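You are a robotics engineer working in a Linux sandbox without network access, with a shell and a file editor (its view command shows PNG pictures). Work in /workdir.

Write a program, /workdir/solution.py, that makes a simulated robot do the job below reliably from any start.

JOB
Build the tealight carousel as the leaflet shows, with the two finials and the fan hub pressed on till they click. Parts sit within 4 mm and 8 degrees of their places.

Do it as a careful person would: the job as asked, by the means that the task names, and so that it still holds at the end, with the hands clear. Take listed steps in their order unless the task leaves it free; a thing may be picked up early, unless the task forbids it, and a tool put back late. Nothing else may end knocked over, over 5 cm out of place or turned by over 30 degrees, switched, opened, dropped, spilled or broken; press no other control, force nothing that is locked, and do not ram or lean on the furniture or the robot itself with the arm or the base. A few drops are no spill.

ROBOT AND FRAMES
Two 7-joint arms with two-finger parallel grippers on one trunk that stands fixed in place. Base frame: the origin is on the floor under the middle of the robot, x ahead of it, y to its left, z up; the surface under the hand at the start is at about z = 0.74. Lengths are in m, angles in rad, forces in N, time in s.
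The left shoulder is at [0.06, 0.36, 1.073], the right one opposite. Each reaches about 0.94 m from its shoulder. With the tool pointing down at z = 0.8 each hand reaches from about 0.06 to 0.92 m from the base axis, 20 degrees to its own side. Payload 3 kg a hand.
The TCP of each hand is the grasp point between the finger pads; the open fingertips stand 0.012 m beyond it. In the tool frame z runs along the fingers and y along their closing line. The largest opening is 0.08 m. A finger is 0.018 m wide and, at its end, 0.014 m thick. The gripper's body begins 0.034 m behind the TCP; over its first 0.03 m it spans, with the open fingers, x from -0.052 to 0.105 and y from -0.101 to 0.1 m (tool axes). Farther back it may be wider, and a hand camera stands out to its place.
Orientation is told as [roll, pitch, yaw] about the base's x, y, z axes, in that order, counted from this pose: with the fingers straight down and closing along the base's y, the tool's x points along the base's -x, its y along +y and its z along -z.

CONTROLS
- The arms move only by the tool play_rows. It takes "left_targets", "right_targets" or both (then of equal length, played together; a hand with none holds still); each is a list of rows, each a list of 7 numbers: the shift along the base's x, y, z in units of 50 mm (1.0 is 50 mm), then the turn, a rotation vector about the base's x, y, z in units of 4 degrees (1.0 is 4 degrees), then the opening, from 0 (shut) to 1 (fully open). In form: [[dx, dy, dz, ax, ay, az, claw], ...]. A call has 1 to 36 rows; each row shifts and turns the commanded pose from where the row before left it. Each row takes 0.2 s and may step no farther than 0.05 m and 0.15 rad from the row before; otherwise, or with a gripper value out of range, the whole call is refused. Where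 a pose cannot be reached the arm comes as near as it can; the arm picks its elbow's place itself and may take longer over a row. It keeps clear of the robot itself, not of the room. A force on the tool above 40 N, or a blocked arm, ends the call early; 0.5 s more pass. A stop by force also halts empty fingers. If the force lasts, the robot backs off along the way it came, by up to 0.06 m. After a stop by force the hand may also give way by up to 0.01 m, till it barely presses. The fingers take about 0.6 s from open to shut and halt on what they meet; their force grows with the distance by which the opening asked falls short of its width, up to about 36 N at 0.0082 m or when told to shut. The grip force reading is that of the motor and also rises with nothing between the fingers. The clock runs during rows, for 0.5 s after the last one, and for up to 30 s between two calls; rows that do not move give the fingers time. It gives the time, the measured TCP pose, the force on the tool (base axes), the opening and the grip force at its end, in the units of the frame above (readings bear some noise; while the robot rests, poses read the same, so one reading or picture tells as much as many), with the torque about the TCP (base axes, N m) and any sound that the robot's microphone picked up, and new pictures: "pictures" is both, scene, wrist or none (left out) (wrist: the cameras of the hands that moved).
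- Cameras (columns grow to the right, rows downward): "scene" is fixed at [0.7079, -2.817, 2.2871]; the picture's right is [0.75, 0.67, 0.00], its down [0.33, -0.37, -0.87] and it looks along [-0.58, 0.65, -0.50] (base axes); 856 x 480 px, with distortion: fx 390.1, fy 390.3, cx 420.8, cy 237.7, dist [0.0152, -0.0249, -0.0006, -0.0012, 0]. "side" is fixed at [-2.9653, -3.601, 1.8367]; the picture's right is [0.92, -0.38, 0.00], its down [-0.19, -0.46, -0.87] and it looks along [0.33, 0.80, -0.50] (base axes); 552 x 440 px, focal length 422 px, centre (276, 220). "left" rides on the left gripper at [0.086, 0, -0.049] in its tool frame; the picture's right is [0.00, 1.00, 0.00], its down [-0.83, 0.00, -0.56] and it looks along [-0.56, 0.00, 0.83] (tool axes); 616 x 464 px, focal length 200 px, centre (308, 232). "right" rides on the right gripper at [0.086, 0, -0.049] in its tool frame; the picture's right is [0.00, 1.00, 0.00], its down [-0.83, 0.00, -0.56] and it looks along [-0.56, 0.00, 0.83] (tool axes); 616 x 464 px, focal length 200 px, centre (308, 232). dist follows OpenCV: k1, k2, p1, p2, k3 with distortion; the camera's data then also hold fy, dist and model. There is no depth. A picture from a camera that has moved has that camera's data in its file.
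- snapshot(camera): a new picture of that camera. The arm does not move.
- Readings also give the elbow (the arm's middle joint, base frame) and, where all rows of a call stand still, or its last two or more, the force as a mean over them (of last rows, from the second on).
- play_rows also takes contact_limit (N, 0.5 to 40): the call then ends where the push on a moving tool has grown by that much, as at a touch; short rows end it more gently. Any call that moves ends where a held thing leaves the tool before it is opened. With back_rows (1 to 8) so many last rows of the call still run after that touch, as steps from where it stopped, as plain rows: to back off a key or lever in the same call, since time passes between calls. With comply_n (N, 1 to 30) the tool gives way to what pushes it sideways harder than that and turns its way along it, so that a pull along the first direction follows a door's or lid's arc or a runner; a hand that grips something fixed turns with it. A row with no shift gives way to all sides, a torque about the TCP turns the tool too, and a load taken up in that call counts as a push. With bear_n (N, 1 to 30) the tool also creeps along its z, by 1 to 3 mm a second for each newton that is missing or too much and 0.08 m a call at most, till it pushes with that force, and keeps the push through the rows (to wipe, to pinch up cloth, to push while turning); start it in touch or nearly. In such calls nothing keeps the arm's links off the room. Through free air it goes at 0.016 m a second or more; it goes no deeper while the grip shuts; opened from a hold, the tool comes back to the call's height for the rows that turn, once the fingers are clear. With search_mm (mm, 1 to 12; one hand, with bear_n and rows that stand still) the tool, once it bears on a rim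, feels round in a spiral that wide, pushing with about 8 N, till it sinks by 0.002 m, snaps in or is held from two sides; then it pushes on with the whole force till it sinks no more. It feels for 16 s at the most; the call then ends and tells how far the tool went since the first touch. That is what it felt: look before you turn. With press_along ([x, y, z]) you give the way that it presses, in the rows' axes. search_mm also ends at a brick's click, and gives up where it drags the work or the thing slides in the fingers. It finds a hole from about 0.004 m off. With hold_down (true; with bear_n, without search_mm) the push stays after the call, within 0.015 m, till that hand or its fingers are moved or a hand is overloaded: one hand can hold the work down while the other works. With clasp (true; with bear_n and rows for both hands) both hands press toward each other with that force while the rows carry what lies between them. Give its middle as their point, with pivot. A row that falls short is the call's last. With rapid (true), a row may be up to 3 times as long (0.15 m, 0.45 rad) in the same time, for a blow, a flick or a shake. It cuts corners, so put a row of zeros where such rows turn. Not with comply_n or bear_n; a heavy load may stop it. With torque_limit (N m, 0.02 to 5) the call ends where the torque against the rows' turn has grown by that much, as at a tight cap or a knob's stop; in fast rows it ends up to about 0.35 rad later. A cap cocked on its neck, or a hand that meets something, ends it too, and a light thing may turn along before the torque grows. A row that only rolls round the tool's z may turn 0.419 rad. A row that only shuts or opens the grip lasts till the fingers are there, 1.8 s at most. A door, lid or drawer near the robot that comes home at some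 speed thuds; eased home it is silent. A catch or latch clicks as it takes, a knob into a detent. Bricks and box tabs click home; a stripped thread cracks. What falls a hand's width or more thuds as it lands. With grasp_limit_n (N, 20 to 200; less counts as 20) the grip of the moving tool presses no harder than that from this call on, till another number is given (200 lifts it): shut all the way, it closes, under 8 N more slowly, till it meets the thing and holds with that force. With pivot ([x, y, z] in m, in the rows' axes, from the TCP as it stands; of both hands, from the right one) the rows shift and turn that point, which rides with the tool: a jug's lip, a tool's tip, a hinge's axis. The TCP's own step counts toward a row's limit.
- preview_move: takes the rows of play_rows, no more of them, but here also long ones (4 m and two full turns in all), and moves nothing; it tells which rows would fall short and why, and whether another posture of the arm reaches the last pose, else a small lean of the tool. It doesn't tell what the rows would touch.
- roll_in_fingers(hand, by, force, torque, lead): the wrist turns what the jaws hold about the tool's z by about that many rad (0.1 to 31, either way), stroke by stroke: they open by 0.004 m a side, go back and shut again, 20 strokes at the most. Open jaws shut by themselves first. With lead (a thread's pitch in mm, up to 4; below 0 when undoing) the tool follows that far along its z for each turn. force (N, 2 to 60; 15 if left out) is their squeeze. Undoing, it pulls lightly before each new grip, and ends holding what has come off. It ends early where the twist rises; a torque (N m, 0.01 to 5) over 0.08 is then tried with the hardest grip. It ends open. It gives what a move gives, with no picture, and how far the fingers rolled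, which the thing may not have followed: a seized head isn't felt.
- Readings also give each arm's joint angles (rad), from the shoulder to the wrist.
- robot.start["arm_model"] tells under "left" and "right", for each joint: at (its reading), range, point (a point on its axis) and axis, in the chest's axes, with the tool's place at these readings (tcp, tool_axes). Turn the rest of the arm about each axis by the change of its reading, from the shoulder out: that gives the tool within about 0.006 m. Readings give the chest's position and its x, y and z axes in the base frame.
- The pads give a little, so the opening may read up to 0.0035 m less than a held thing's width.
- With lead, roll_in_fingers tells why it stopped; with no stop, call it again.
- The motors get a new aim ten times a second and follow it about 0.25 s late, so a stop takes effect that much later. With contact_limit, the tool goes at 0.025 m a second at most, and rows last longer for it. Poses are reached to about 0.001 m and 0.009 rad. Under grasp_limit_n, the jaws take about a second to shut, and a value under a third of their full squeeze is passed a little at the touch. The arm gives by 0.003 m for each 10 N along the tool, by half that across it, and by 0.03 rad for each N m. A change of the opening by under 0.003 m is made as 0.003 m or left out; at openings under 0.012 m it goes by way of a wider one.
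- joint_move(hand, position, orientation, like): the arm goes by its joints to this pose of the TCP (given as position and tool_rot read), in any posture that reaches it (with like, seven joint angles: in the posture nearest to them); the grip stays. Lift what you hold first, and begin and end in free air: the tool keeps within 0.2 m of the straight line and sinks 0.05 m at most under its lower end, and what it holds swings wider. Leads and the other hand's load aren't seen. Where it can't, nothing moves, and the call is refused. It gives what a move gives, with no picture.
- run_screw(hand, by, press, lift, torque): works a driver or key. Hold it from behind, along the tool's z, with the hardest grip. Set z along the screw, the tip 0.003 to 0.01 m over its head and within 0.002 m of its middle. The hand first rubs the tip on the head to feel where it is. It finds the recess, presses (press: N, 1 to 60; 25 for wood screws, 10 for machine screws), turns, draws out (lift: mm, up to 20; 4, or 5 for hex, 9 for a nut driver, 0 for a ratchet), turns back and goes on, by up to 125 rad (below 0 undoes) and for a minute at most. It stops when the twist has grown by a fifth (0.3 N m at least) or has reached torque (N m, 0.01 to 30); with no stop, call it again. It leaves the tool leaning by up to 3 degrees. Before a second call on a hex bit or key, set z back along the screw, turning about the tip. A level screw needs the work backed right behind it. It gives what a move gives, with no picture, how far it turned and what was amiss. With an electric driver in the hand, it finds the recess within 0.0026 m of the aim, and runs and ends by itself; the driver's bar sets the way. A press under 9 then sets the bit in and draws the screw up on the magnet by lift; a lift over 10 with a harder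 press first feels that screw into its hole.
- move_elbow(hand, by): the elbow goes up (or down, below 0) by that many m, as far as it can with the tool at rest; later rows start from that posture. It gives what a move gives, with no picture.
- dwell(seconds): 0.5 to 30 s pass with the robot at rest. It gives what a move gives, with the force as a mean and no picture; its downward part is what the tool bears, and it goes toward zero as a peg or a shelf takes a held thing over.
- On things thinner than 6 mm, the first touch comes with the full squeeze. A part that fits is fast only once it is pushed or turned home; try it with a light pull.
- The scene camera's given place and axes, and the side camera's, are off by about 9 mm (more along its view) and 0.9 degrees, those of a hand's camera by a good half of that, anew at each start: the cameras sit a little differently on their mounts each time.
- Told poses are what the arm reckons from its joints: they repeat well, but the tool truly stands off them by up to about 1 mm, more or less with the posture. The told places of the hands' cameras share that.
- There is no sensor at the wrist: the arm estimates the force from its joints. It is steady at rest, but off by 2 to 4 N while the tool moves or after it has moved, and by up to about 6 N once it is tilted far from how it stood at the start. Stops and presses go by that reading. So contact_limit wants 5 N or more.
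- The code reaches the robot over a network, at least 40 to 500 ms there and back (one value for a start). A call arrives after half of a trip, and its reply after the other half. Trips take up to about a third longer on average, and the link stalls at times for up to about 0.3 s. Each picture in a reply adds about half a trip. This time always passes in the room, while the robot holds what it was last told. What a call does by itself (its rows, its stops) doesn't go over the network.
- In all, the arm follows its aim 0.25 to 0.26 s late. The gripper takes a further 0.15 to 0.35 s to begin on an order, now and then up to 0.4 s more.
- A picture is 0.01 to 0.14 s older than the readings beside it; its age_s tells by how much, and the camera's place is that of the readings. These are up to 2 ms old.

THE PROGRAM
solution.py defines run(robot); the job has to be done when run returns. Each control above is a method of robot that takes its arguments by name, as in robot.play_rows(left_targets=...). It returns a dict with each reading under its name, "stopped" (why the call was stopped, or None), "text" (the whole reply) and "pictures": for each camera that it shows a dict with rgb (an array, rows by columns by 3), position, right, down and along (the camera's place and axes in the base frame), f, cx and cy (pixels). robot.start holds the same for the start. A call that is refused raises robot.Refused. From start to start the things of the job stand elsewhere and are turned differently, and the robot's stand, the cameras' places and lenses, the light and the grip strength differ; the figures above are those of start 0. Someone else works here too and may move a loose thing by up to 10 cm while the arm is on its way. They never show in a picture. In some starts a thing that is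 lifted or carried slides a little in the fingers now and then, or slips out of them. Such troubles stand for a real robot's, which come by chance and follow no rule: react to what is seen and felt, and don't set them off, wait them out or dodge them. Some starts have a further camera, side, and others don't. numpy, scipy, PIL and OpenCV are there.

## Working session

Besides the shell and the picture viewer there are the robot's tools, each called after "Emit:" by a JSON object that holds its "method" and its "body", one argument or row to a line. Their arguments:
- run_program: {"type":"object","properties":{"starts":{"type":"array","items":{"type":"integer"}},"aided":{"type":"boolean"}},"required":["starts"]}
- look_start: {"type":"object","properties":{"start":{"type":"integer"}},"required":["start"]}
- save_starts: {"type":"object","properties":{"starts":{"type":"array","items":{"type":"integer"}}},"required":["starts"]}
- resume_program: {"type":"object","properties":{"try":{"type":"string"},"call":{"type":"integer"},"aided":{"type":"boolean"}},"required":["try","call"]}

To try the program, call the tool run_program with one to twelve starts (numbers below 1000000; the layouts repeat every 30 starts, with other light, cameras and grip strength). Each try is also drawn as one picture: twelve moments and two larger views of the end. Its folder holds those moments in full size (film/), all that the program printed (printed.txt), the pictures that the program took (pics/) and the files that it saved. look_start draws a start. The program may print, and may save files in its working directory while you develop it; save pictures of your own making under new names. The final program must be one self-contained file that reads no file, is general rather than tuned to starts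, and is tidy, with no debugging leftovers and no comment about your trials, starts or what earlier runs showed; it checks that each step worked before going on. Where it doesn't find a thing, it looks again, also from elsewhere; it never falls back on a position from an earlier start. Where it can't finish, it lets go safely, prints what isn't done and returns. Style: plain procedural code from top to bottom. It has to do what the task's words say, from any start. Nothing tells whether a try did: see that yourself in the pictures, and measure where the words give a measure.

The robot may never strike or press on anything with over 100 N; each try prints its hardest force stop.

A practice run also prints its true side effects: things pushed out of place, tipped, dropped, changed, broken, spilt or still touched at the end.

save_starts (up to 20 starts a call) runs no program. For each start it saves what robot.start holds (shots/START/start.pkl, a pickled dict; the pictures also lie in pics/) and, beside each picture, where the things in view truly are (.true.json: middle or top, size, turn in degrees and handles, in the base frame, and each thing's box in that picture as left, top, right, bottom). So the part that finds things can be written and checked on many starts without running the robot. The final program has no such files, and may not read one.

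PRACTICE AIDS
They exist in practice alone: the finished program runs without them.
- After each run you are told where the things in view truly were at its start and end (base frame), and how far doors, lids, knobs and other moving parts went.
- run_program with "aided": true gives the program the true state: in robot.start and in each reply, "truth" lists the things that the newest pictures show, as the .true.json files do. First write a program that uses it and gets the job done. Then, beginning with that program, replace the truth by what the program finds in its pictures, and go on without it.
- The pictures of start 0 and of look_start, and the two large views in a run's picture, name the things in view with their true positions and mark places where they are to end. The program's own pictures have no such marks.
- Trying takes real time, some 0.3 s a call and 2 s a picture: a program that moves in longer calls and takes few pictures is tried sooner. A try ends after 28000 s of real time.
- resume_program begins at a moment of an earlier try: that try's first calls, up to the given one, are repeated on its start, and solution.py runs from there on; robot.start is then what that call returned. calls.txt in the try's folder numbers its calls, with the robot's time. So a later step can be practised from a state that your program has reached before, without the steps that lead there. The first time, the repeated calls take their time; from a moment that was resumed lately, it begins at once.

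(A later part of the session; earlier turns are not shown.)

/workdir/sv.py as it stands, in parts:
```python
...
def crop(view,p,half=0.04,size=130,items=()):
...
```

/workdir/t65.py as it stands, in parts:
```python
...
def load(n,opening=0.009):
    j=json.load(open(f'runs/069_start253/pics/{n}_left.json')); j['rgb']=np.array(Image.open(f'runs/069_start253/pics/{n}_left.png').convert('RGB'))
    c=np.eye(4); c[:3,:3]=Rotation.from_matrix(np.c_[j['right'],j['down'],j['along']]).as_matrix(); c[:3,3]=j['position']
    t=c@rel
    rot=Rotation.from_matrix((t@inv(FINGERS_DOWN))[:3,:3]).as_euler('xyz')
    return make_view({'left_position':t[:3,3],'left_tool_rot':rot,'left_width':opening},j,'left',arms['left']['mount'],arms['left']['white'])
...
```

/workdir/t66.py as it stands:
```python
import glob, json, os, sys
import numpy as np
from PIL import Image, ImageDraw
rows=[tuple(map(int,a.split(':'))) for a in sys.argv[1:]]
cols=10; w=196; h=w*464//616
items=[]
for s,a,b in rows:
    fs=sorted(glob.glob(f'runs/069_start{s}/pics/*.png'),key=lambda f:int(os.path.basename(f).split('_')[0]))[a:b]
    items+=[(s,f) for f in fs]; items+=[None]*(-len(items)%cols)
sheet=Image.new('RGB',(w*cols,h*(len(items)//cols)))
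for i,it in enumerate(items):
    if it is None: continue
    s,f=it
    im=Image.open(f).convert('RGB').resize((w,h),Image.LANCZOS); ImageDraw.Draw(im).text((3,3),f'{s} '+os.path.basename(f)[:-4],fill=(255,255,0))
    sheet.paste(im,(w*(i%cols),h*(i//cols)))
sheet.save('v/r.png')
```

Emit:
{"method": "run_program", "body": {
  "starts": [257,258,259,260,261,262,263,264,265,266,267,268],
  "aided": false
}}

```text
start 257: the program ran to its end; ended at 1228 s after 682 calls; force stops 0; side effects: none; picture: runs/071_start257/film.png
truly, at the start (base frame, m): carousel base middle [0.561, 0.133, 0.75], turned -93.0 degrees; carousel turntable middle [0.635, -0.219, 0.817], turned -89.0 degrees; green wooden tree middle [0.517, -0.156, 0.778], turned -89.0 degrees; green wooden tree middle [0.469, -0.324, 0.768], turned 78.0 degrees; green wooden tree middle [0.519, -0.262, 0.778], turned -89.0 degrees; turned pillar middle [0.663, -0.061, 0.808], turned -89.0 degrees; turned pillar middle [0.664, -0.117, 0.808], turned -89.0 degrees; cross beam middle [0.546, 0.377, 0.772], turned 1.0 degrees; fan vane middle [0.424, 0.471, 0.775], turned 91.0 degrees; fan vane middle [0.472, 0.472, 0.775], turned 91.0 degrees; fan vane middle [0.52, 0.473, 0.775], turned 91.0 degrees; fan vane middle [0.568, 0.473, 0.775], turned 91.0 degrees; fan vane middle [0.616, 0.474, 0.775], turned 91.0 degrees; fan vane middle [0.664, 0.475, 0.775], turned 91.0 degrees; cream tealight middle [0.414, 0.379, 0.766], turned 164.0 degrees; cream tealight middle [0.417, 0.278, 0.759], turned -42.0 degrees
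truly, at the end (base frame, m): carousel base middle [0.562, 0.132, 0.75], turned -93.0 degrees; carousel turntable middle [0.562, 0.132, 0.819], turned -95.0 degrees; green wooden tree middle [0.58, 0.158, 0.794], turned 132.0 degrees; green wooden tree middle [0.531, 0.136, 0.794], turned 132.0 degrees; green wooden tree middle [0.575, 0.105, 0.794], turned 174.0 degrees; turned pillar middle [0.557, 0.053, 0.81], turned -78.0 degrees; turned pillar middle [0.566, 0.212, 0.81], turned -80.0 degrees; cross beam middle [0.562, 0.132, 0.861], turned -93.0 degrees; fan vane middle [0.618, 0.096, 0.908], turned -33.0 degrees; fan vane middle [0.503, 0.102, 0.909], turned -153.0 degrees; fan vane middle [0.566, 0.199, 0.909], turned 87.0 degrees; fan vane middle [0.506, 0.169, 0.909], turned 147.0 degrees; fan vane middle [0.622, 0.163, 0.909], turned 27.0 degrees; fan vane middle [0.559, 0.065, 0.909], turned -93.0 degrees; cream tealight middle [0.507, 0.182, 0.761], turned 147.0 degrees; cream tealight middle [0.615, 0.081, 0.761], turned -45.0 degrees
The carousel is built.

start 258: the program ran to its end; ended at 1507 s after 748 calls; force stops 0; side effects: none; picture: runs/071_start258/film.png
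truly, at the start (base frame, m): carousel base middle [0.627, 0.165, 0.75], turned -88.0 degrees; carousel turntable middle [0.67, -0.165, 0.817], turned -90.0 degrees; green wooden tree middle [0.67, -0.271, 0.768], turned 151.0 degrees; green wooden tree middle [0.553, -0.153, 0.778], turned -90.0 degrees; green wooden tree middle [0.528, -0.253, 0.768], turned 103.0 degrees; turned pillar middle [0.7, -0.007, 0.808], turned -90.0 degrees; turned pillar middle [0.7, -0.063, 0.808], turned -90.0 degrees; cross beam middle [0.589, 0.387, 0.772], turned 2.0 degrees; fan vane middle [0.466, 0.478, 0.775], turned 92.0 degrees; fan vane middle [0.514, 0.48, 0.775], turned 92.0 degrees; fan vane middle [0.562, 0.482, 0.775], turned 92.0 degrees; fan vane middle [0.61, 0.483, 0.775], turned 92.0 degrees; fan vane middle [0.658, 0.485, 0.775], turned 92.0 degrees; fan vane middle [0.706, 0.487, 0.775], turned 92.0 degrees; cream tealight middle [0.466, 0.275, 0.759], turned -1.0 degrees; cream tealight middle [0.544, 0.311, 0.766], turned -135.0 degrees
truly, at the end (base frame, m): carousel base middle [0.628, 0.165, 0.75], turned -88.0 degrees; carousel turntable middle [0.628, 0.165, 0.819], turned -88.0 degrees; green wooden tree middle [0.642, 0.192, 0.794], turned 18.0 degrees; green wooden tree middle [0.644, 0.138, 0.794], turned 1.0 degrees; green wooden tree middle [0.597, 0.164, 0.794], turned 165.0 degrees; turned pillar middle [0.631, 0.084, 0.81], turned -74.0 degrees; turned pillar middle [0.625, 0.245, 0.81], turned -73.0 degrees; cross beam middle [0.628, 0.164, 0.861], turned -88.0 degrees; fan vane middle [0.631, 0.098, 0.909], turned -88.0 degrees; fan vane middle [0.687, 0.133, 0.909], turned -28.0 degrees; fan vane middle [0.569, 0.196, 0.909], turned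 152.0 degrees; fan vane middle [0.626, 0.231, 0.909], turned 92.0 degrees; fan vane middle [0.685, 0.2, 0.909], turned 32.0 degrees; fan vane middle [0.571, 0.129, 0.909], turned -148.0 degrees; cream tealight middle [0.569, 0.211, 0.761], turned 73.0 degrees; cream tealight middle [0.684, 0.214, 0.761], turned -147.0 degrees
The carousel is built.

start 259: the program ran to its end; ended at 1121 s after 680 calls; force stops 0; side effects: none; picture: runs/071_start259/film.png
truly, at the start (base frame, m): carousel base middle [0.535, 0.104, 0.75], turned -88.0 degrees; carousel turntable middle [0.57, -0.215, 0.817], turned -90.0 degrees; green wooden tree middle [0.453, -0.15, 0.778], turned -90.0 degrees; green wooden tree middle [0.591, -0.314, 0.768], turned -1.0 degrees; green wooden tree middle [0.392, -0.311, 0.768], turned 103.0 degrees; turned pillar middle [0.6, -0.057, 0.808], turned -90.0 degrees; turned pillar middle [0.6, -0.113, 0.808], turned -90.0 degrees; cross beam middle [0.488, 0.333, 0.772], turned 0.0 degrees; fan vane middle [0.368, 0.429, 0.775], turned 90.0 degrees; fan vane middle [0.416, 0.429, 0.775], turned 90.0 degrees; fan vane middle [0.464, 0.429, 0.775], turned 90.0 degrees; fan vane middle [0.512, 0.429, 0.775], turned 90.0 degrees; fan vane middle [0.56, 0.429, 0.775], turned 90.0 degrees; fan vane middle [0.608, 0.429, 0.775], turned 90.0 degrees; cream tealight middle [0.339, 0.331, 0.766], turned 126.0 degrees; cream tealight middle [0.453, 0.272, 0.766], turned -90.0 degrees
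truly, at the end (base frame, m): carousel base middle [0.54, 0.108, 0.75], turned -90.0 degrees; carousel turntable middle [0.54, 0.108, 0.819], turned -91.0 degrees; green wooden tree middle [0.556, 0.134, 0.794], turned 75.0 degrees; green wooden tree middle [0.555, 0.08, 0.794], turned -95.0 degrees; green wooden tree middle [0.509, 0.108, 0.794], turned 178.0 degrees; turned pillar middle [0.54, 0.187, 0.81], turned -75.0 degrees; turned pillar middle [0.539, 0.028, 0.81], turned -75.0 degrees; cross beam middle [0.54, 0.107, 0.861], turned -90.0 degrees; fan vane middle [0.541, 0.041, 0.909], turned -89.0 degrees; fan vane middle [0.598, 0.075, 0.909], turned -29.0 degrees; fan vane middle [0.482, 0.074, 0.909], turned -149.0 degrees; fan vane middle [0.482, 0.14, 0.909], turned 151.0 degrees; fan vane middle [0.54, 0.174, 0.909], turned 91.0 degrees; fan vane middle [0.598, 0.141, 0.909], turned 31.0 degrees; cream tealight middle [0.483, 0.059, 0.761], turned 80.0 degrees; cream tealight middle [0.597, 0.155, 0.761], turned -76.0 degrees
The carousel is built.

start 260: the program ran to its end; ended at 1028 s after 642 calls; force stops 0; side effects: none; picture: runs/071_start260/film.png
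truly, at the start (base frame, m): carousel base middle [0.524, -0.021, 0.75], turned -95.0 degrees; carousel turntable middle [0.62, -0.365, 0.817], turned -90.0 degrees; green wooden tree middle [0.503, -0.3, 0.778], turned -90.0 degrees; green wooden tree middle [0.503, -0.353, 0.778], turned -90.0 degrees; green wooden tree middle [0.424, -0.46, 0.768], turned -85.0 degrees; turned pillar middle [0.65, -0.207, 0.808], turned -90.0 degrees; turned pillar middle [0.65, -0.263, 0.808], turned -90.0 degrees; cross beam middle [0.529, 0.216, 0.772], turned -8.0 degrees; fan vane middle [0.423, 0.328, 0.775], turned 82.0 degrees; fan vane middle [0.471, 0.322, 0.775], turned 82.0 degrees; fan vane middle [0.518, 0.315, 0.775], turned 82.0 degrees; fan vane middle [0.566, 0.308, 0.775], turned 82.0 degrees; fan vane middle [0.613, 0.301, 0.775], turned 82.0 degrees; fan vane middle [0.661, 0.295, 0.775], turned 82.0 degrees; cream tealight middle [0.39, 0.135, 0.758], turned 102.0 degrees; cream tealight middle [0.486, 0.161, 0.766], turned -98.0 degrees
truly, at the end (base frame, m): carousel base middle [0.524, -0.021, 0.75], turned -95.0 degrees; carousel turntable middle [0.524, -0.021, 0.819], turned -96.0 degrees; green wooden tree middle [0.537, -0.049, 0.794], turned 173.0 degrees; green wooden tree middle [0.494, -0.017, 0.794], turned 55.0 degrees; green wooden tree middle [0.543, 0.004, 0.794], turned -78.0 degrees; turned pillar middle [0.517, -0.101, 0.81], turned -84.0 degrees; turned pillar middle [0.531, 0.059, 0.81], turned -36.0 degrees; cross beam middle [0.525, -0.021, 0.861], turned -95.0 degrees; fan vane middle [0.579, -0.061, 0.909], turned -37.0 degrees; fan vane middle [0.532, 0.045, 0.909], turned 83.0 degrees; fan vane middle [0.463, -0.048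, 0.909], turned -157.0 degrees; fan vane middle [0.471, 0.019, 0.909], turned 143.0 degrees; fan vane middle [0.586, 0.006, 0.908], turned 23.0 degrees; fan vane middle [0.517, -0.087, 0.909], turned -97.0 degrees; cream tealight middle [0.577, -0.074, 0.761], turned 110.0 degrees; cream tealight middle [0.463, -0.064, 0.761], turned -118.0 degrees
The carousel is built.

start 261: the program ran to its end; ended at 1080 s after 644 calls; force stops 0; side effects: none; picture: runs/071_start261/film.png
truly, at the start (base frame, m): carousel base middle [0.478, 0.101, 0.75], turned -92.0 degrees; carousel turntable middle [0.57, -0.215, 0.817], turned -90.0 degrees; green wooden tree middle [0.453, -0.15, 0.778], turned -90.0 degrees; green wooden tree middle [0.453, -0.203, 0.778], turned -90.0 degrees; green wooden tree middle [0.381, -0.304, 0.768], turned 63.0 degrees; turned pillar middle [0.6, -0.057, 0.808], turned -90.0 degrees; turned pillar middle [0.6, -0.113, 0.808], turned -90.0 degrees; cross beam middle [0.488, 0.333, 0.772], turned 0.0 degrees; fan vane middle [0.368, 0.429, 0.775], turned 90.0 degrees; fan vane middle [0.416, 0.429, 0.775], turned 90.0 degrees; fan vane middle [0.464, 0.429, 0.775], turned 90.0 degrees; fan vane middle [0.512, 0.429, 0.775], turned 90.0 degrees; fan vane middle [0.56, 0.429, 0.775], turned 90.0 degrees; fan vane middle [0.608, 0.429, 0.775], turned 90.0 degrees; cream tealight middle [0.378, 0.247, 0.766], turned -104.0 degrees; cream tealight middle [0.453, 0.272, 0.766], turned -90.0 degrees
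truly, at the end (base frame, m): carousel base middle [0.479, 0.101, 0.75], turned -92.0 degrees; carousel turntable middle [0.479, 0.101, 0.819], turned -94.0 degrees; green wooden tree middle [0.493, 0.074, 0.794], turned -63.0 degrees; green wooden tree middle [0.496, 0.127, 0.794], turned -63.0 degrees; green wooden tree middle [0.449, 0.103, 0.794], turned 120.0 degrees; turned pillar middle [0.482, 0.181, 0.81], turned -22.0 degrees; turned pillar middle [0.476, 0.021, 0.81], turned -77.0 degrees; cross beam middle [0.479, 0.101, 0.861], turned -92.0 degrees; fan vane middle [0.537, 0.065, 0.908], turned -32.0 degrees; fan vane middle [0.483, 0.168, 0.909], turned 88.0 degrees; fan vane middle [0.539, 0.132, 0.908], turned 28.0 degrees; fan vane middle [0.423, 0.137, 0.909], turned 148.0 degrees; fan vane middle [0.421, 0.07, 0.909], turned -152.0 degrees; fan vane middle [0.478, 0.034, 0.909], turned -92.0 degrees; cream tealight middle [0.538, 0.147, 0.761], turned -105.0 degrees; cream tealight middle [0.423, 0.151, 0.761], turned -104.0 degrees
The carousel is built.

start 262: the program ran to its end; ended at 1141 s after 678 calls; force stops 0; side effects: none; picture: runs/071_start262/film.png
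truly, at the start (base frame, m): carousel base middle [0.595, 0.171, 0.75], turned -88.0 degrees; carousel turntable middle [0.67, -0.165, 0.817], turned -90.0 degrees; green wooden tree middle [0.579, -0.28, 0.768], turned -139.0 degrees; green wooden tree middle [0.553, -0.153, 0.778], turned -90.0 degrees; green wooden tree middle [0.531, -0.276, 0.768], turned -162.0 degrees; turned pillar middle [0.7, -0.007, 0.808], turned -90.0 degrees; turned pillar middle [0.7, -0.063, 0.808], turned -90.0 degrees; cross beam middle [0.584, 0.408, 0.772], turned -7.0 degrees; fan vane middle [0.478, 0.519, 0.775], turned 83.0 degrees; fan vane middle [0.525, 0.513, 0.775], turned 83.0 degrees; fan vane middle [0.573, 0.507, 0.775], turned 83.0 degrees; fan vane middle [0.62, 0.501, 0.775], turned 83.0 degrees; fan vane middle [0.668, 0.494, 0.775], turned 83.0 degrees; fan vane middle [0.716, 0.488, 0.775], turned 83.0 degrees; cream tealight middle [0.473, 0.361, 0.766], turned -97.0 degrees; cream tealight middle [0.542, 0.352, 0.766], turned -97.0 degrees
truly, at the end (base frame, m): carousel base middle [0.596, 0.171, 0.75], turned -88.0 degrees; carousel turntable middle [0.596, 0.172, 0.819], turned -90.0 degrees; green wooden tree middle [0.611, 0.145, 0.794], turned 131.0 degrees; green wooden tree middle [0.611, 0.198, 0.794], turned 107.0 degrees; green wooden tree middle [0.565, 0.172, 0.794], turned -130.0 degrees; turned pillar middle [0.593, 0.252, 0.81], turned -73.0 degrees; turned pillar middle [0.598, 0.091, 0.81], turned -73.0 degrees; cross beam middle [0.596, 0.171, 0.861], turned -88.0 degrees; fan vane middle [0.655, 0.139, 0.909], turned -29.0 degrees; fan vane middle [0.597, 0.105, 0.909], turned -89.0 degrees; fan vane middle [0.595, 0.238, 0.909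], turned 91.0 degrees; fan vane middle [0.538, 0.204, 0.909], turned 151.0 degrees; fan vane middle [0.654, 0.206, 0.909], turned 31.0 degrees; fan vane middle [0.539, 0.137, 0.909], turned -149.0 degrees; cream tealight middle [0.537, 0.216, 0.761], turned -110.0 degrees; cream tealight middle [0.541, 0.122, 0.761], turned -125.0 degrees
The carousel is built.

start 263: the program ran to its end; ended at 1193 s after 673 calls; force stops 0; side effects: none; picture: runs/071_start263/film.png
truly, at the start (base frame, m): carousel base middle [0.617, 0.114, 0.75], turned -93.0 degrees; carousel turntable middle [0.679, -0.204, 0.817], turned -88.0 degrees; green wooden tree middle [0.559, -0.143, 0.778], turned -88.0 degrees; green wooden tree middle [0.561, -0.196, 0.778], turned -88.0 degrees; green wooden tree middle [0.585, -0.322, 0.768], turned -95.0 degrees; turned pillar middle [0.703, -0.045, 0.808], turned -88.0 degrees; turned pillar middle [0.705, -0.101, 0.808], turned -88.0 degrees; cross beam middle [0.592, 0.355, 0.772], turned -1.0 degrees; fan vane middle [0.474, 0.453, 0.775], turned 89.0 degrees; fan vane middle [0.522, 0.452, 0.775], turned 89.0 degrees; fan vane middle [0.57, 0.451, 0.775], turned 89.0 degrees; fan vane middle [0.618, 0.45, 0.775], turned 89.0 degrees; fan vane middle [0.666, 0.449, 0.775], turned 89.0 degrees; fan vane middle [0.714, 0.448, 0.775], turned 89.0 degrees; cream tealight middle [0.443, 0.34, 0.766], turned -37.0 degrees; cream tealight middle [0.549, 0.247, 0.759], turned -2.0 degrees
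truly, at the end (base frame, m): carousel base middle [0.618, 0.113, 0.75], turned -94.0 degrees; carousel turntable middle [0.618, 0.114, 0.819], turned -96.0 degrees; green wooden tree middle [0.637, 0.139, 0.794], turned 117.0 degrees; green wooden tree middle [0.631, 0.085, 0.794], turned 15.0 degrees; green wooden tree middle [0.588, 0.117, 0.794], turned 7.0 degrees; turned pillar middle [0.613, 0.033, 0.81], turned -76.0 degrees; turned pillar middle [0.623, 0.193, 0.81], turned -76.0 degrees; cross beam middle [0.618, 0.113, 0.861], turned -93.0 degrees; fan vane middle [0.614, 0.048, 0.909], turned -94.0 degrees; fan vane middle [0.674, 0.077, 0.909], turned -33.0 degrees; fan vane middle [0.679, 0.143, 0.908], turned 26.0 degrees; fan vane middle [0.624, 0.181, 0.908], turned 86.0 degrees; fan vane middle [0.563, 0.152, 0.909], turned 146.0 degrees; fan vane middle [0.558, 0.085, 0.909], turned -154.0 degrees; cream tealight middle [0.564, 0.165, 0.761], turned -49.0 degrees; cream tealight middle [0.673, 0.062, 0.761], turned -40.0 degrees
The carousel is built.

start 264: the program ran to its end; ended at 1064 s after 677 calls; force stops 0; side effects: none; picture: runs/071_start264/film.png
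truly, at the start (base frame, m): carousel base middle [0.515, 0.173, 0.75], turned -85.0 degrees; carousel turntable middle [0.637, -0.157, 0.817], turned -85.0 degrees; green wooden tree middle [0.514, -0.103, 0.778], turned -85.0 degrees; green wooden tree middle [0.519, -0.156, 0.778], turned -85.0 degrees; green wooden tree middle [0.524, -0.209, 0.778], turned -85.0 degrees; turned pillar middle [0.652, 0.003, 0.808], turned -85.0 degrees; turned pillar middle [0.657, -0.053, 0.808], turned -85.0 degrees; cross beam middle [0.54, 0.397, 0.772], turned -3.0 degrees; fan vane middle [0.425, 0.499, 0.775], turned 87.0 degrees; fan vane middle [0.473, 0.497, 0.775], turned 87.0 degrees; fan vane middle [0.521, 0.494, 0.775], turned 87.0 degrees; fan vane middle [0.569, 0.492, 0.775], turned 87.0 degrees; fan vane middle [0.617, 0.489, 0.775], turned 87.0 degrees; fan vane middle [0.665, 0.486, 0.775], turned 87.0 degrees; cream tealight middle [0.366, 0.335, 0.759], turned 85.0 degrees; cream tealight middle [0.501, 0.338, 0.766], turned -93.0 degrees
truly, at the end (base frame, m): carousel base middle [0.516, 0.173, 0.75], turned -85.0 degrees; carousel turntable middle [0.516, 0.173, 0.819], turned -87.0 degrees; green wooden tree middle [0.53, 0.201, 0.794], turned 82.0 degrees; green wooden tree middle [0.533, 0.147, 0.794], turned -9.0 degrees; green wooden tree middle [0.485, 0.171, 0.794], turned 10.0 degrees; turned pillar middle [0.509, 0.253, 0.81], turned -57.0 degrees; turned pillar middle [0.523, 0.093, 0.81], turned -61.0 degrees; cross beam middle [0.516, 0.173, 0.861], turned -85.0 degrees; fan vane middle [0.576, 0.144, 0.909], turned -25.0 degrees; fan vane middle [0.521, 0.106, 0.909], turned -86.0 degrees; fan vane middle [0.455, 0.202, 0.909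], turned 154.0 degrees; fan vane middle [0.51, 0.24, 0.909], turned 94.0 degrees; fan vane middle [0.571, 0.211, 0.909], turned 34.0 degrees; fan vane middle [0.46, 0.135, 0.909], turned -146.0 degrees; cream tealight middle [0.464, 0.12, 0.761], turned 33.0 degrees; cream tealight middle [0.569, 0.225, 0.761], turned -103.0 degrees
The carousel is built.

start 265: the program ran to its end; ended at 1344 s after 706 calls; force stops 0; side effects: none; picture: runs/071_start265/film.png
truly, at the start (base frame, m): carousel base middle [0.504, 0.103, 0.75], turned -83.0 degrees; carousel turntable middle [0.57, -0.215, 0.817], turned -90.0 degrees; green wooden tree middle [0.453, -0.15, 0.778], turned -90.0 degrees; green wooden tree middle [0.4, -0.318, 0.768], turned 95.0 degrees; green wooden tree middle [0.493, -0.328, 0.768], turned 62.0 degrees; turned pillar middle [0.6, -0.057, 0.808], turned -90.0 degrees; turned pillar middle [0.6, -0.113, 0.808], turned -90.0 degrees; cross beam middle [0.498, 0.349, 0.772], turned 6.0 degrees; fan vane middle [0.37, 0.433, 0.775], turned 96.0 degrees; fan vane middle [0.418, 0.437, 0.775], turned 96.0 degrees; fan vane middle [0.465, 0.442, 0.775], turned 96.0 degrees; fan vane middle [0.513, 0.447, 0.775], turned 96.0 degrees; fan vane middle [0.561, 0.451, 0.775], turned 96.0 degrees; fan vane middle [0.609, 0.456, 0.775], turned 96.0 degrees; cream tealight middle [0.342, 0.301, 0.758], turned -78.0 degrees; cream tealight middle [0.425, 0.274, 0.766], turned 12.0 degrees
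truly, at the end (base frame, m): carousel base middle [0.505, 0.102, 0.75], turned -84.0 degrees; carousel turntable middle [0.505, 0.103, 0.819], turned -84.0 degrees; green wooden tree middle [0.517, 0.131, 0.794], turned -69.0 degrees; green wooden tree middle [0.475, 0.099, 0.794], turned -153.0 degrees; green wooden tree middle [0.523, 0.078, 0.794], turned -9.0 degrees; turned pillar middle [0.514, 0.023, 0.81], turned -84.0 degrees; turned pillar middle [0.496, 0.182, 0.81], turned -83.0 degrees; cross beam middle [0.506, 0.102, 0.861], turned -83.0 degrees; fan vane middle [0.567, 0.077, 0.909], turned -23.0 degrees; fan vane middle [0.514, 0.036, 0.909], turned -83.0 degrees; fan vane middle [0.497, 0.169, 0.909], turned 97.0 degrees; fan vane middle [0.558, 0.143, 0.909], turned 37.0 degrees; fan vane middle [0.444, 0.128, 0.909], turned 157.0 degrees; fan vane middle [0.452, 0.062, 0.909], turned -143.0 degrees; cream tealight middle [0.567, 0.061, 0.761], turned -147.0 degrees; cream tealight middle [0.443, 0.143, 0.761], turned 5.0 degrees
The carousel is built.

start 266: the program ran to its end; ended at 1667 s after 846 calls; force stops 0; side effects: none; picture: runs/071_start266/film.png
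truly, at the start (base frame, m): carousel base middle [0.538, 0.12, 0.75], turned -94.0 degrees; carousel turntable middle [0.62, -0.215, 0.817], turned -90.0 degrees; green wooden tree middle [0.503, -0.15, 0.778], turned -90.0 degrees; green wooden tree middle [0.465, -0.328, 0.768], turned -10.0 degrees; green wooden tree middle [0.62, -0.321, 0.768], turned -153.0 degrees; turned pillar middle [0.65, -0.057, 0.808], turned -90.0 degrees; turned pillar middle [0.65, -0.113, 0.808], turned -90.0 degrees; cross beam middle [0.541, 0.343, 0.772], turned -2.0 degrees; fan vane middle [0.424, 0.442, 0.775], turned 88.0 degrees; fan vane middle [0.472, 0.441, 0.775], turned 88.0 degrees; fan vane middle [0.52, 0.44, 0.775], turned 88.0 degrees; fan vane middle [0.568, 0.438, 0.775], turned 88.0 degrees; fan vane middle [0.616, 0.437, 0.775], turned 88.0 degrees; fan vane middle [0.664, 0.435, 0.775], turned 88.0 degrees; cream tealight middle [0.369, 0.287, 0.759], turned -95.0 degrees; cream tealight middle [0.504, 0.283, 0.766], turned -92.0 degrees
truly, at the end (base frame, m): carousel base middle [0.538, 0.12, 0.75], turned -94.0 degrees; carousel turntable middle [0.538, 0.12, 0.819], turned -91.0 degrees; green wooden tree middle [0.554, 0.147, 0.794], turned -46.0 degrees; green wooden tree middle [0.508, 0.121, 0.794], turned 96.0 degrees; green wooden tree middle [0.553, 0.093, 0.794], turned 129.0 degrees; turned pillar middle [0.544, 0.2, 0.81], turned -77.0 degrees; turned pillar middle [0.533, 0.04, 0.81], turned -79.0 degrees; cross beam middle [0.539, 0.12, 0.861], turned -94.0 degrees; fan vane middle [0.595, 0.084, 0.909], turned -32.0 degrees; fan vane middle [0.536, 0.053, 0.909], turned -92.0 degrees; fan vane middle [0.482, 0.156, 0.909], turned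 148.0 degrees; fan vane middle [0.541, 0.187, 0.909], turned 88.0 degrees; fan vane middle [0.597, 0.151, 0.909], turned 28.0 degrees; fan vane middle [0.479, 0.089, 0.909], turned -152.0 degrees; cream tealight middle [0.485, 0.171, 0.761], turned -132.0 degrees; cream tealight middle [0.592, 0.068, 0.761], turned -93.0 degrees
The carousel is built.

start 267: the program ran to its end; ended at 1281 s after 706 calls; force stops 0; side effects: none; picture: runs/071_start267/film.png
truly, at the start (base frame, m): carousel base middle [0.618, 0.11, 0.75], turned -90.0 degrees; carousel turntable middle [0.669, -0.204, 0.817], turned -86.0 degrees; green wooden tree middle [0.547, -0.148, 0.778], turned -86.0 degrees; green wooden tree middle [0.576, -0.323, 0.768], turned 84.0 degrees; green wooden tree middle [0.504, -0.326, 0.768], turned -114.0 degrees; turned pillar middle [0.687, -0.044, 0.808], turned -86.0 degrees; turned pillar middle [0.691, -0.1, 0.808], turned -86.0 degrees; cross beam middle [0.588, 0.333, 0.772], turned 0.0 degrees; fan vane middle [0.468, 0.429, 0.775], turned 90.0 degrees; fan vane middle [0.516, 0.429, 0.775], turned 90.0 degrees; fan vane middle [0.564, 0.429, 0.775], turned 90.0 degrees; fan vane middle [0.612, 0.429, 0.775], turned 90.0 degrees; fan vane middle [0.66, 0.429, 0.775], turned 90.0 degrees; fan vane middle [0.708, 0.429, 0.775], turned 90.0 degrees; cream tealight middle [0.44, 0.228, 0.759], turned 178.0 degrees; cream tealight middle [0.549, 0.225, 0.759], turned -180.0 degrees
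truly, at the end (base frame, m): carousel base middle [0.619, 0.11, 0.75], turned -90.0 degrees; carousel turntable middle [0.619, 0.11, 0.819], turned -93.0 degrees; green wooden tree middle [0.636, 0.136, 0.794], turned 125.0 degrees; green wooden tree middle [0.633, 0.083, 0.794], turned 7.0 degrees; green wooden tree middle [0.588, 0.111, 0.794], turned -13.0 degrees; turned pillar middle [0.619, 0.03, 0.81], turned -84.0 degrees; turned pillar middle [0.619, 0.19, 0.81], turned -70.0 degrees; cross beam middle [0.619, 0.11, 0.861], turned -90.0 degrees; fan vane middle [0.677, 0.143, 0.909], turned 30.0 degrees; fan vane middle [0.677, 0.076, 0.908], turned -30.0 degrees; fan vane middle [0.561, 0.076, 0.909], turned -150.0 degrees; fan vane middle [0.619, 0.176, 0.909], turned 90.0 degrees; fan vane middle [0.561, 0.143, 0.909], turned 150.0 degrees; fan vane middle [0.619, 0.043, 0.909], turned -90.0 degrees; cream tealight middle [0.676, 0.062, 0.761], turned 120.0 degrees; cream tealight middle [0.562, 0.158, 0.761], turned 137.0 degrees
The carousel is built.

start 268: the program ran to its end; ended at 1375 s after 673 calls; force stops 0; side effects: none; picture: runs/071_start268/film.png
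truly, at the start (base frame, m): carousel base middle [0.542, 0.15, 0.75], turned -95.0 degrees; carousel turntable middle [0.57, -0.165, 0.817], turned -90.0 degrees; green wooden tree middle [0.516, -0.274, 0.768], turned 97.0 degrees; green wooden tree middle [0.419, -0.269, 0.768], turned 139.0 degrees; green wooden tree middle [0.556, -0.279, 0.768], turned 87.0 degrees; turned pillar middle [0.6, -0.007, 0.808], turned -90.0 degrees; turned pillar middle [0.6, -0.063, 0.808], turned -90.0 degrees; cross beam middle [0.491, 0.4, 0.772], turned 5.0 degrees; fan vane middle [0.364, 0.485, 0.775], turned 95.0 degrees; fan vane middle [0.412, 0.489, 0.775], turned 95.0 degrees; fan vane middle [0.46, 0.493, 0.775], turned 95.0 degrees; fan vane middle [0.507, 0.497, 0.775], turned 95.0 degrees; fan vane middle [0.555, 0.501, 0.775], turned 95.0 degrees; fan vane middle [0.603, 0.505, 0.775], turned 95.0 degrees; cream tealight middle [0.389, 0.294, 0.759], turned 178.0 degrees; cream tealight middle [0.462, 0.336, 0.766], turned -85.0 degrees
truly, at the end (base frame, m): carousel base middle [0.543, 0.15, 0.75], turned -95.0 degrees; carousel turntable middle [0.542, 0.151, 0.819], turned -96.0 degrees; green wooden tree middle [0.555, 0.122, 0.794], turned -79.0 degrees; green wooden tree middle [0.561, 0.176, 0.794], turned 110.0 degrees; turned pillar middle [0.536, 0.071, 0.81], turned -81.0 degrees; turned pillar middle [0.549, 0.23, 0.81], turned -80.0 degrees; cross beam middle [0.543, 0.15, 0.861], turned -95.0 degrees; fan vane middle [0.595, 0.11, 0.909], turned -37.0 degrees; fan vane middle [0.534, 0.084, 0.909], turned -97.0 degrees; fan vane middle [0.48, 0.125, 0.909], turned -157.0 degrees; fan vane middle [0.604, 0.177, 0.909], turned 23.0 degrees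; fan vane middle [0.551, 0.217, 0.909], turned 83.0 degrees; fan vane middle [0.489, 0.191, 0.909], turned 143.0 degrees; cream tealight middle [0.596, 0.098, 0.761], turned -171.0 degrees; cream tealight middle [0.49, 0.201, 0.761], turned -104.0 degrees; cream tealight middle [0.604, 0.193, 0.761], turned 45.0 degrees
The carousel is built.
```

```bash
cd /workdir && cat > t67.py <<'EOF'
import glob, json, os
import numpy as np, cv2
from PIL import Image, ImageDraw
base={257:(.562,.132),258:(.628,.165),259:(.540,.108),260:(.524,-.021),261:(.479,.101),262:(.596,.171),263:(.618,.113),264:(.516,.173),265:(.505,.102),266:(.538,.120),267:(.619,.110),268:(.543,.150)}
tiles=[]
for s,(x,y) in base.items():
    d=f'runs/071_start{s}'
    fs=sorted(glob.glob(d+'/pics/*.png'),key=lambda f:int(os.path.basename(f).split('_')[0]))
    out=''
    best=[]
    for k,f in enumerate(fs):
        j=json.load(open(f[:-3]+'json')); z=j['position'][2]
        out+= 'H' if z>1.03 else 'h' if z>0.985 else 'm' if z>0.92 else '.'
        if k<len(fs)-75: continue
        p=np.array(j['position']); R=np.c_[j['right'],j['down'],j['along']]
        l=(np.array([x,y,.80])-p)@R
        if l[2]<0.05: continue
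        u=np.array([j['cx'],j['cy']])+j['f']*l[:2]/l[2]
        if not(120<u[0]<500 and 50<u[1]<330) or np.linalg.norm(l)>0.33: continue
        im=np.array(Image.open(f).convert('RGB')); r=int(j['f']*0.16/l[2])
        c=cv2.getRectSubPix(im,(2*r,2*r),(float(u[0]),float(u[1]+0.2*r))); c=cv2.resize(c,(330,330),interpolation=cv2.INTER_CUBIC)
        a=c.astype(float)+8
        blue=(a[...,2]/a[...,1]>1.45)&(a[...,2]/a[...,0]>1.8); green=(a[...,1]/a[...,0]>1.6)&(a[...,1]/a[...,2]>1.4)
        red=(a[...,0]/a[...,1]>2.0)
        best.append((k,f,c,red.sum(),green[90:210,110:220].sum()))
    print(s,out)
    # first side look with the hub in the hand
    near=[b for b in best if b[1].endswith('.png')]
    hub=[b for b in near if b[3]>800 and b[0]>len(fs)-60]
    k0=[b for b in near if len(fs)-50<=b[0]<=len(fs)-40]
    a=max(k0 or near,key=lambda b:b[4])
    last=Image.open(fs[-1]).convert('RGB').crop((76,0,540,464)).resize((330,330))
    for name,im in ((a[1],Image.fromarray(a[2])),(fs[-1],last)):
        ImageDraw.Draw(im).text((4,4),f'{s} {os.path.basename(name)}',fill=(255,255,0)); tiles.append(np.array(im))
Image.fromarray(np.vstack([np.hstack(tiles[i:i+6]) for i in (0,6,12,18)])).save('v/r.png')
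EOF
python3 t67.py
```

```text
257 HHHHHHhmmmmmmmhHmmmmm.mmmm........................mmmmmm........m.....mmmm......mmmm.mmmmmmm..hhmmm..mmm..mmm..hhm..hhhhh..hhhhh..hhhhh..hhhhh..hhhmh..hhhhh
258 HHHHHHhmmm.mmmhHmmm.m.mmmm...............mmmm......mmmm..mmmm...mmmm......mmmmmm.............m.m..mmmmmmmmmm.m..hhmmm..mmm..mmm..hhm..hhhhh..hhhhh..hhhhh..hhhhh..hhhhh..hhhhh
259 HHHHHHhmmmmmmmhHmmmmm.mmmHm.......m...........m...mmmmmm........m.........mmmm.mmmmm.m..mmmm..hmhmm..mmm..mmm..hhm..hhhhh..hhhhh..hhhhh..hhhhh..hhhhh..hhhmh
260 HHHHHHHmmm.mmmhhmmm.m.mmmm........................mmmmmm..m...m.......m...mmmm.mmmmm.m..hhmmm..mmm..mmmm.hhm..hhhhh..hhhhh..hhhhh..hhhhh..hhhhh..hhhhh
261 HHHHHHhmmm.mmmhHmmmmm.mmmmm.......................mmmmmm..............m...mmmm.mmmmm.m..hhhmm..mmm..mmm..hhm..hhhhh..hhhhh..hhhhh..hhhhh..hhhhh..hhhhh
262 HHHHHHhmmm.mmmhHmmmmm.mmmm..................m..mmmm......mmmmmm........m.........mmmmmmmmmm....hhmmm..mmm..mmm..hhm..hhhhh..hhhhh..hhhhh..hhhhh..hhhhh..hhhhh
263 HHhHHhhmmm.mmmhHmmmmm.mmmm............h........mmmm......mmmmmm........m.........mmmmmmmmmmmm..hhmmm..mmm..mmm..hhm..hhhhh..hhhhh..hhhhh..hhhhh..hhhhh..hhhhh
264 HHHHHHhmmm.mmmhHmmmmm.mmmmh....................mmmm......mmmmmm..................mmmm.mmmmm.m..hhmmm..mmm..mmm..hhm..hhhhh..hhhhh..hhhhh..hhhhh..hhhhh..hhhhh
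265 HHHHHHhmmm.mmmhHmmm.m.mmmmm...................mmmm...mmmm......mmmmmm........m.....m...mmhm.mmmmm.m..hhmmm..mmm..mmm..hhm..hhhhh..hhhhh..hhhhh..hhhhh..hhhhh..hhhhh
266 HHHHHHhmmm.mmmhHmmmmm.mmmmm.......mmmm...............mmmm......mmmmmm........m.....mmmm..h..mmmmm..mmmm...mmmmm....mmmm.mmmmmmm..hhmmm..mmm..mmm..hhm..hhhhh..hhhhh..hhhhh..hhhhh..hhhhh..hhhmm
267 HHHHHHhmmm.mmmhHmmmmm.mmmmm..............mmmm.........mmmm......mmmmmm........m.........mmmm..mmmmmm..hhmmm..mmm..mmm..hhm..hhhhh..hhhhh..hhhhh..hhhhh..hhhhh..hhhhh
268 HHHHHHhmmmmmmmhHmmmmm.mmmH......m..............mmmmm.....mmmmmm........m.....m...mmmm.mmmmm.m..hhmmm..mmm..mmm..hhm..hhhhh..hhhhh..hhhhh..hhhhh..hhhhh..hhhhh
```

View /workdir/v/r.png

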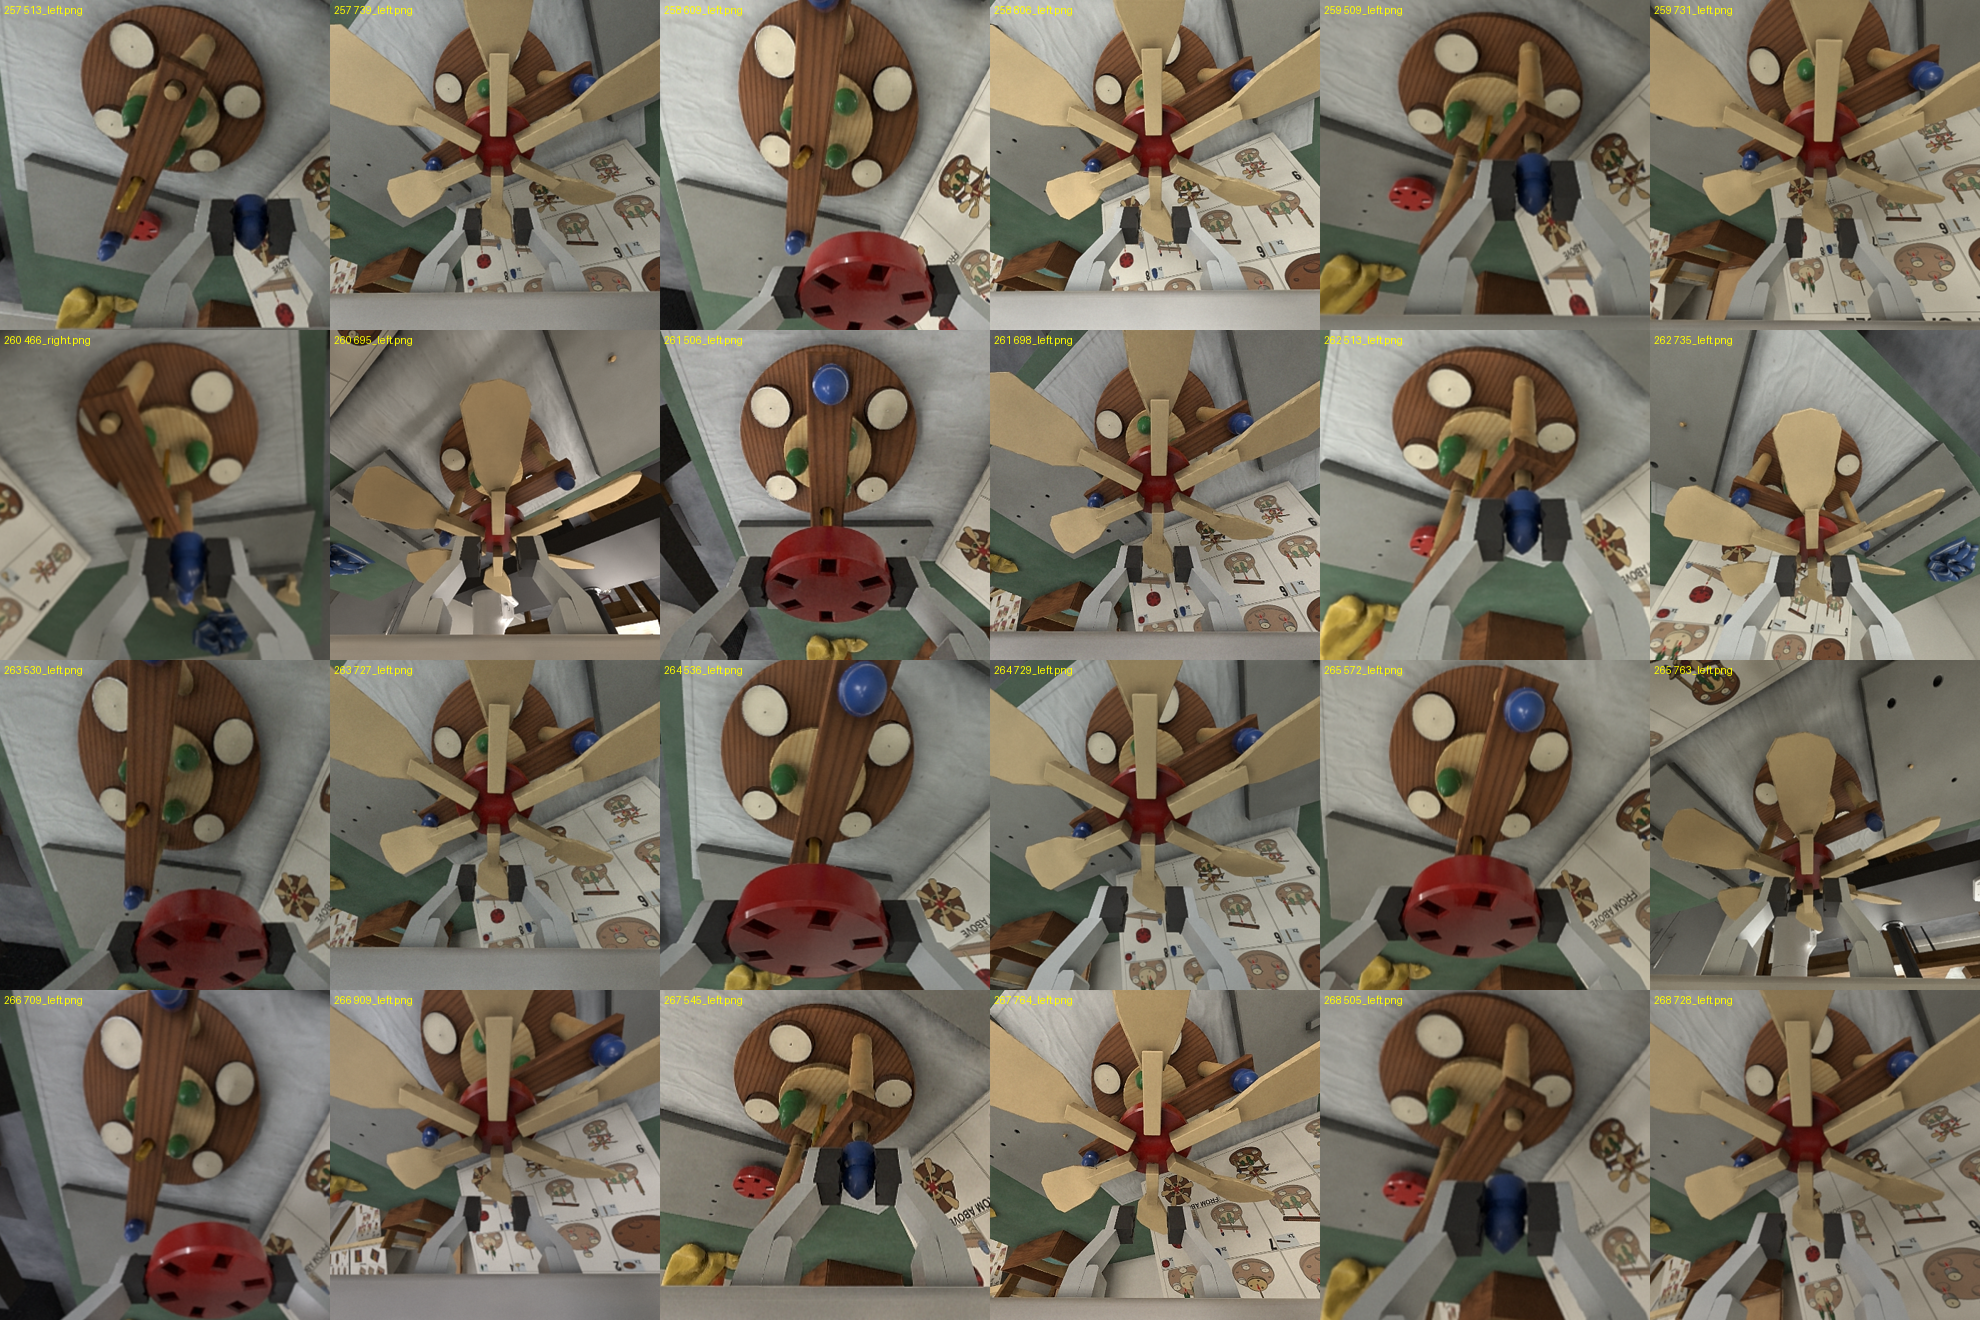

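```bash
cd /workdir && sed -i 's/069_start/071_start/' t66.py && python3 t66.py 266:79:119 266:30:40 257:66:76 259:84:94 258:38:68 268:76:86
```

```text
(no output)
```

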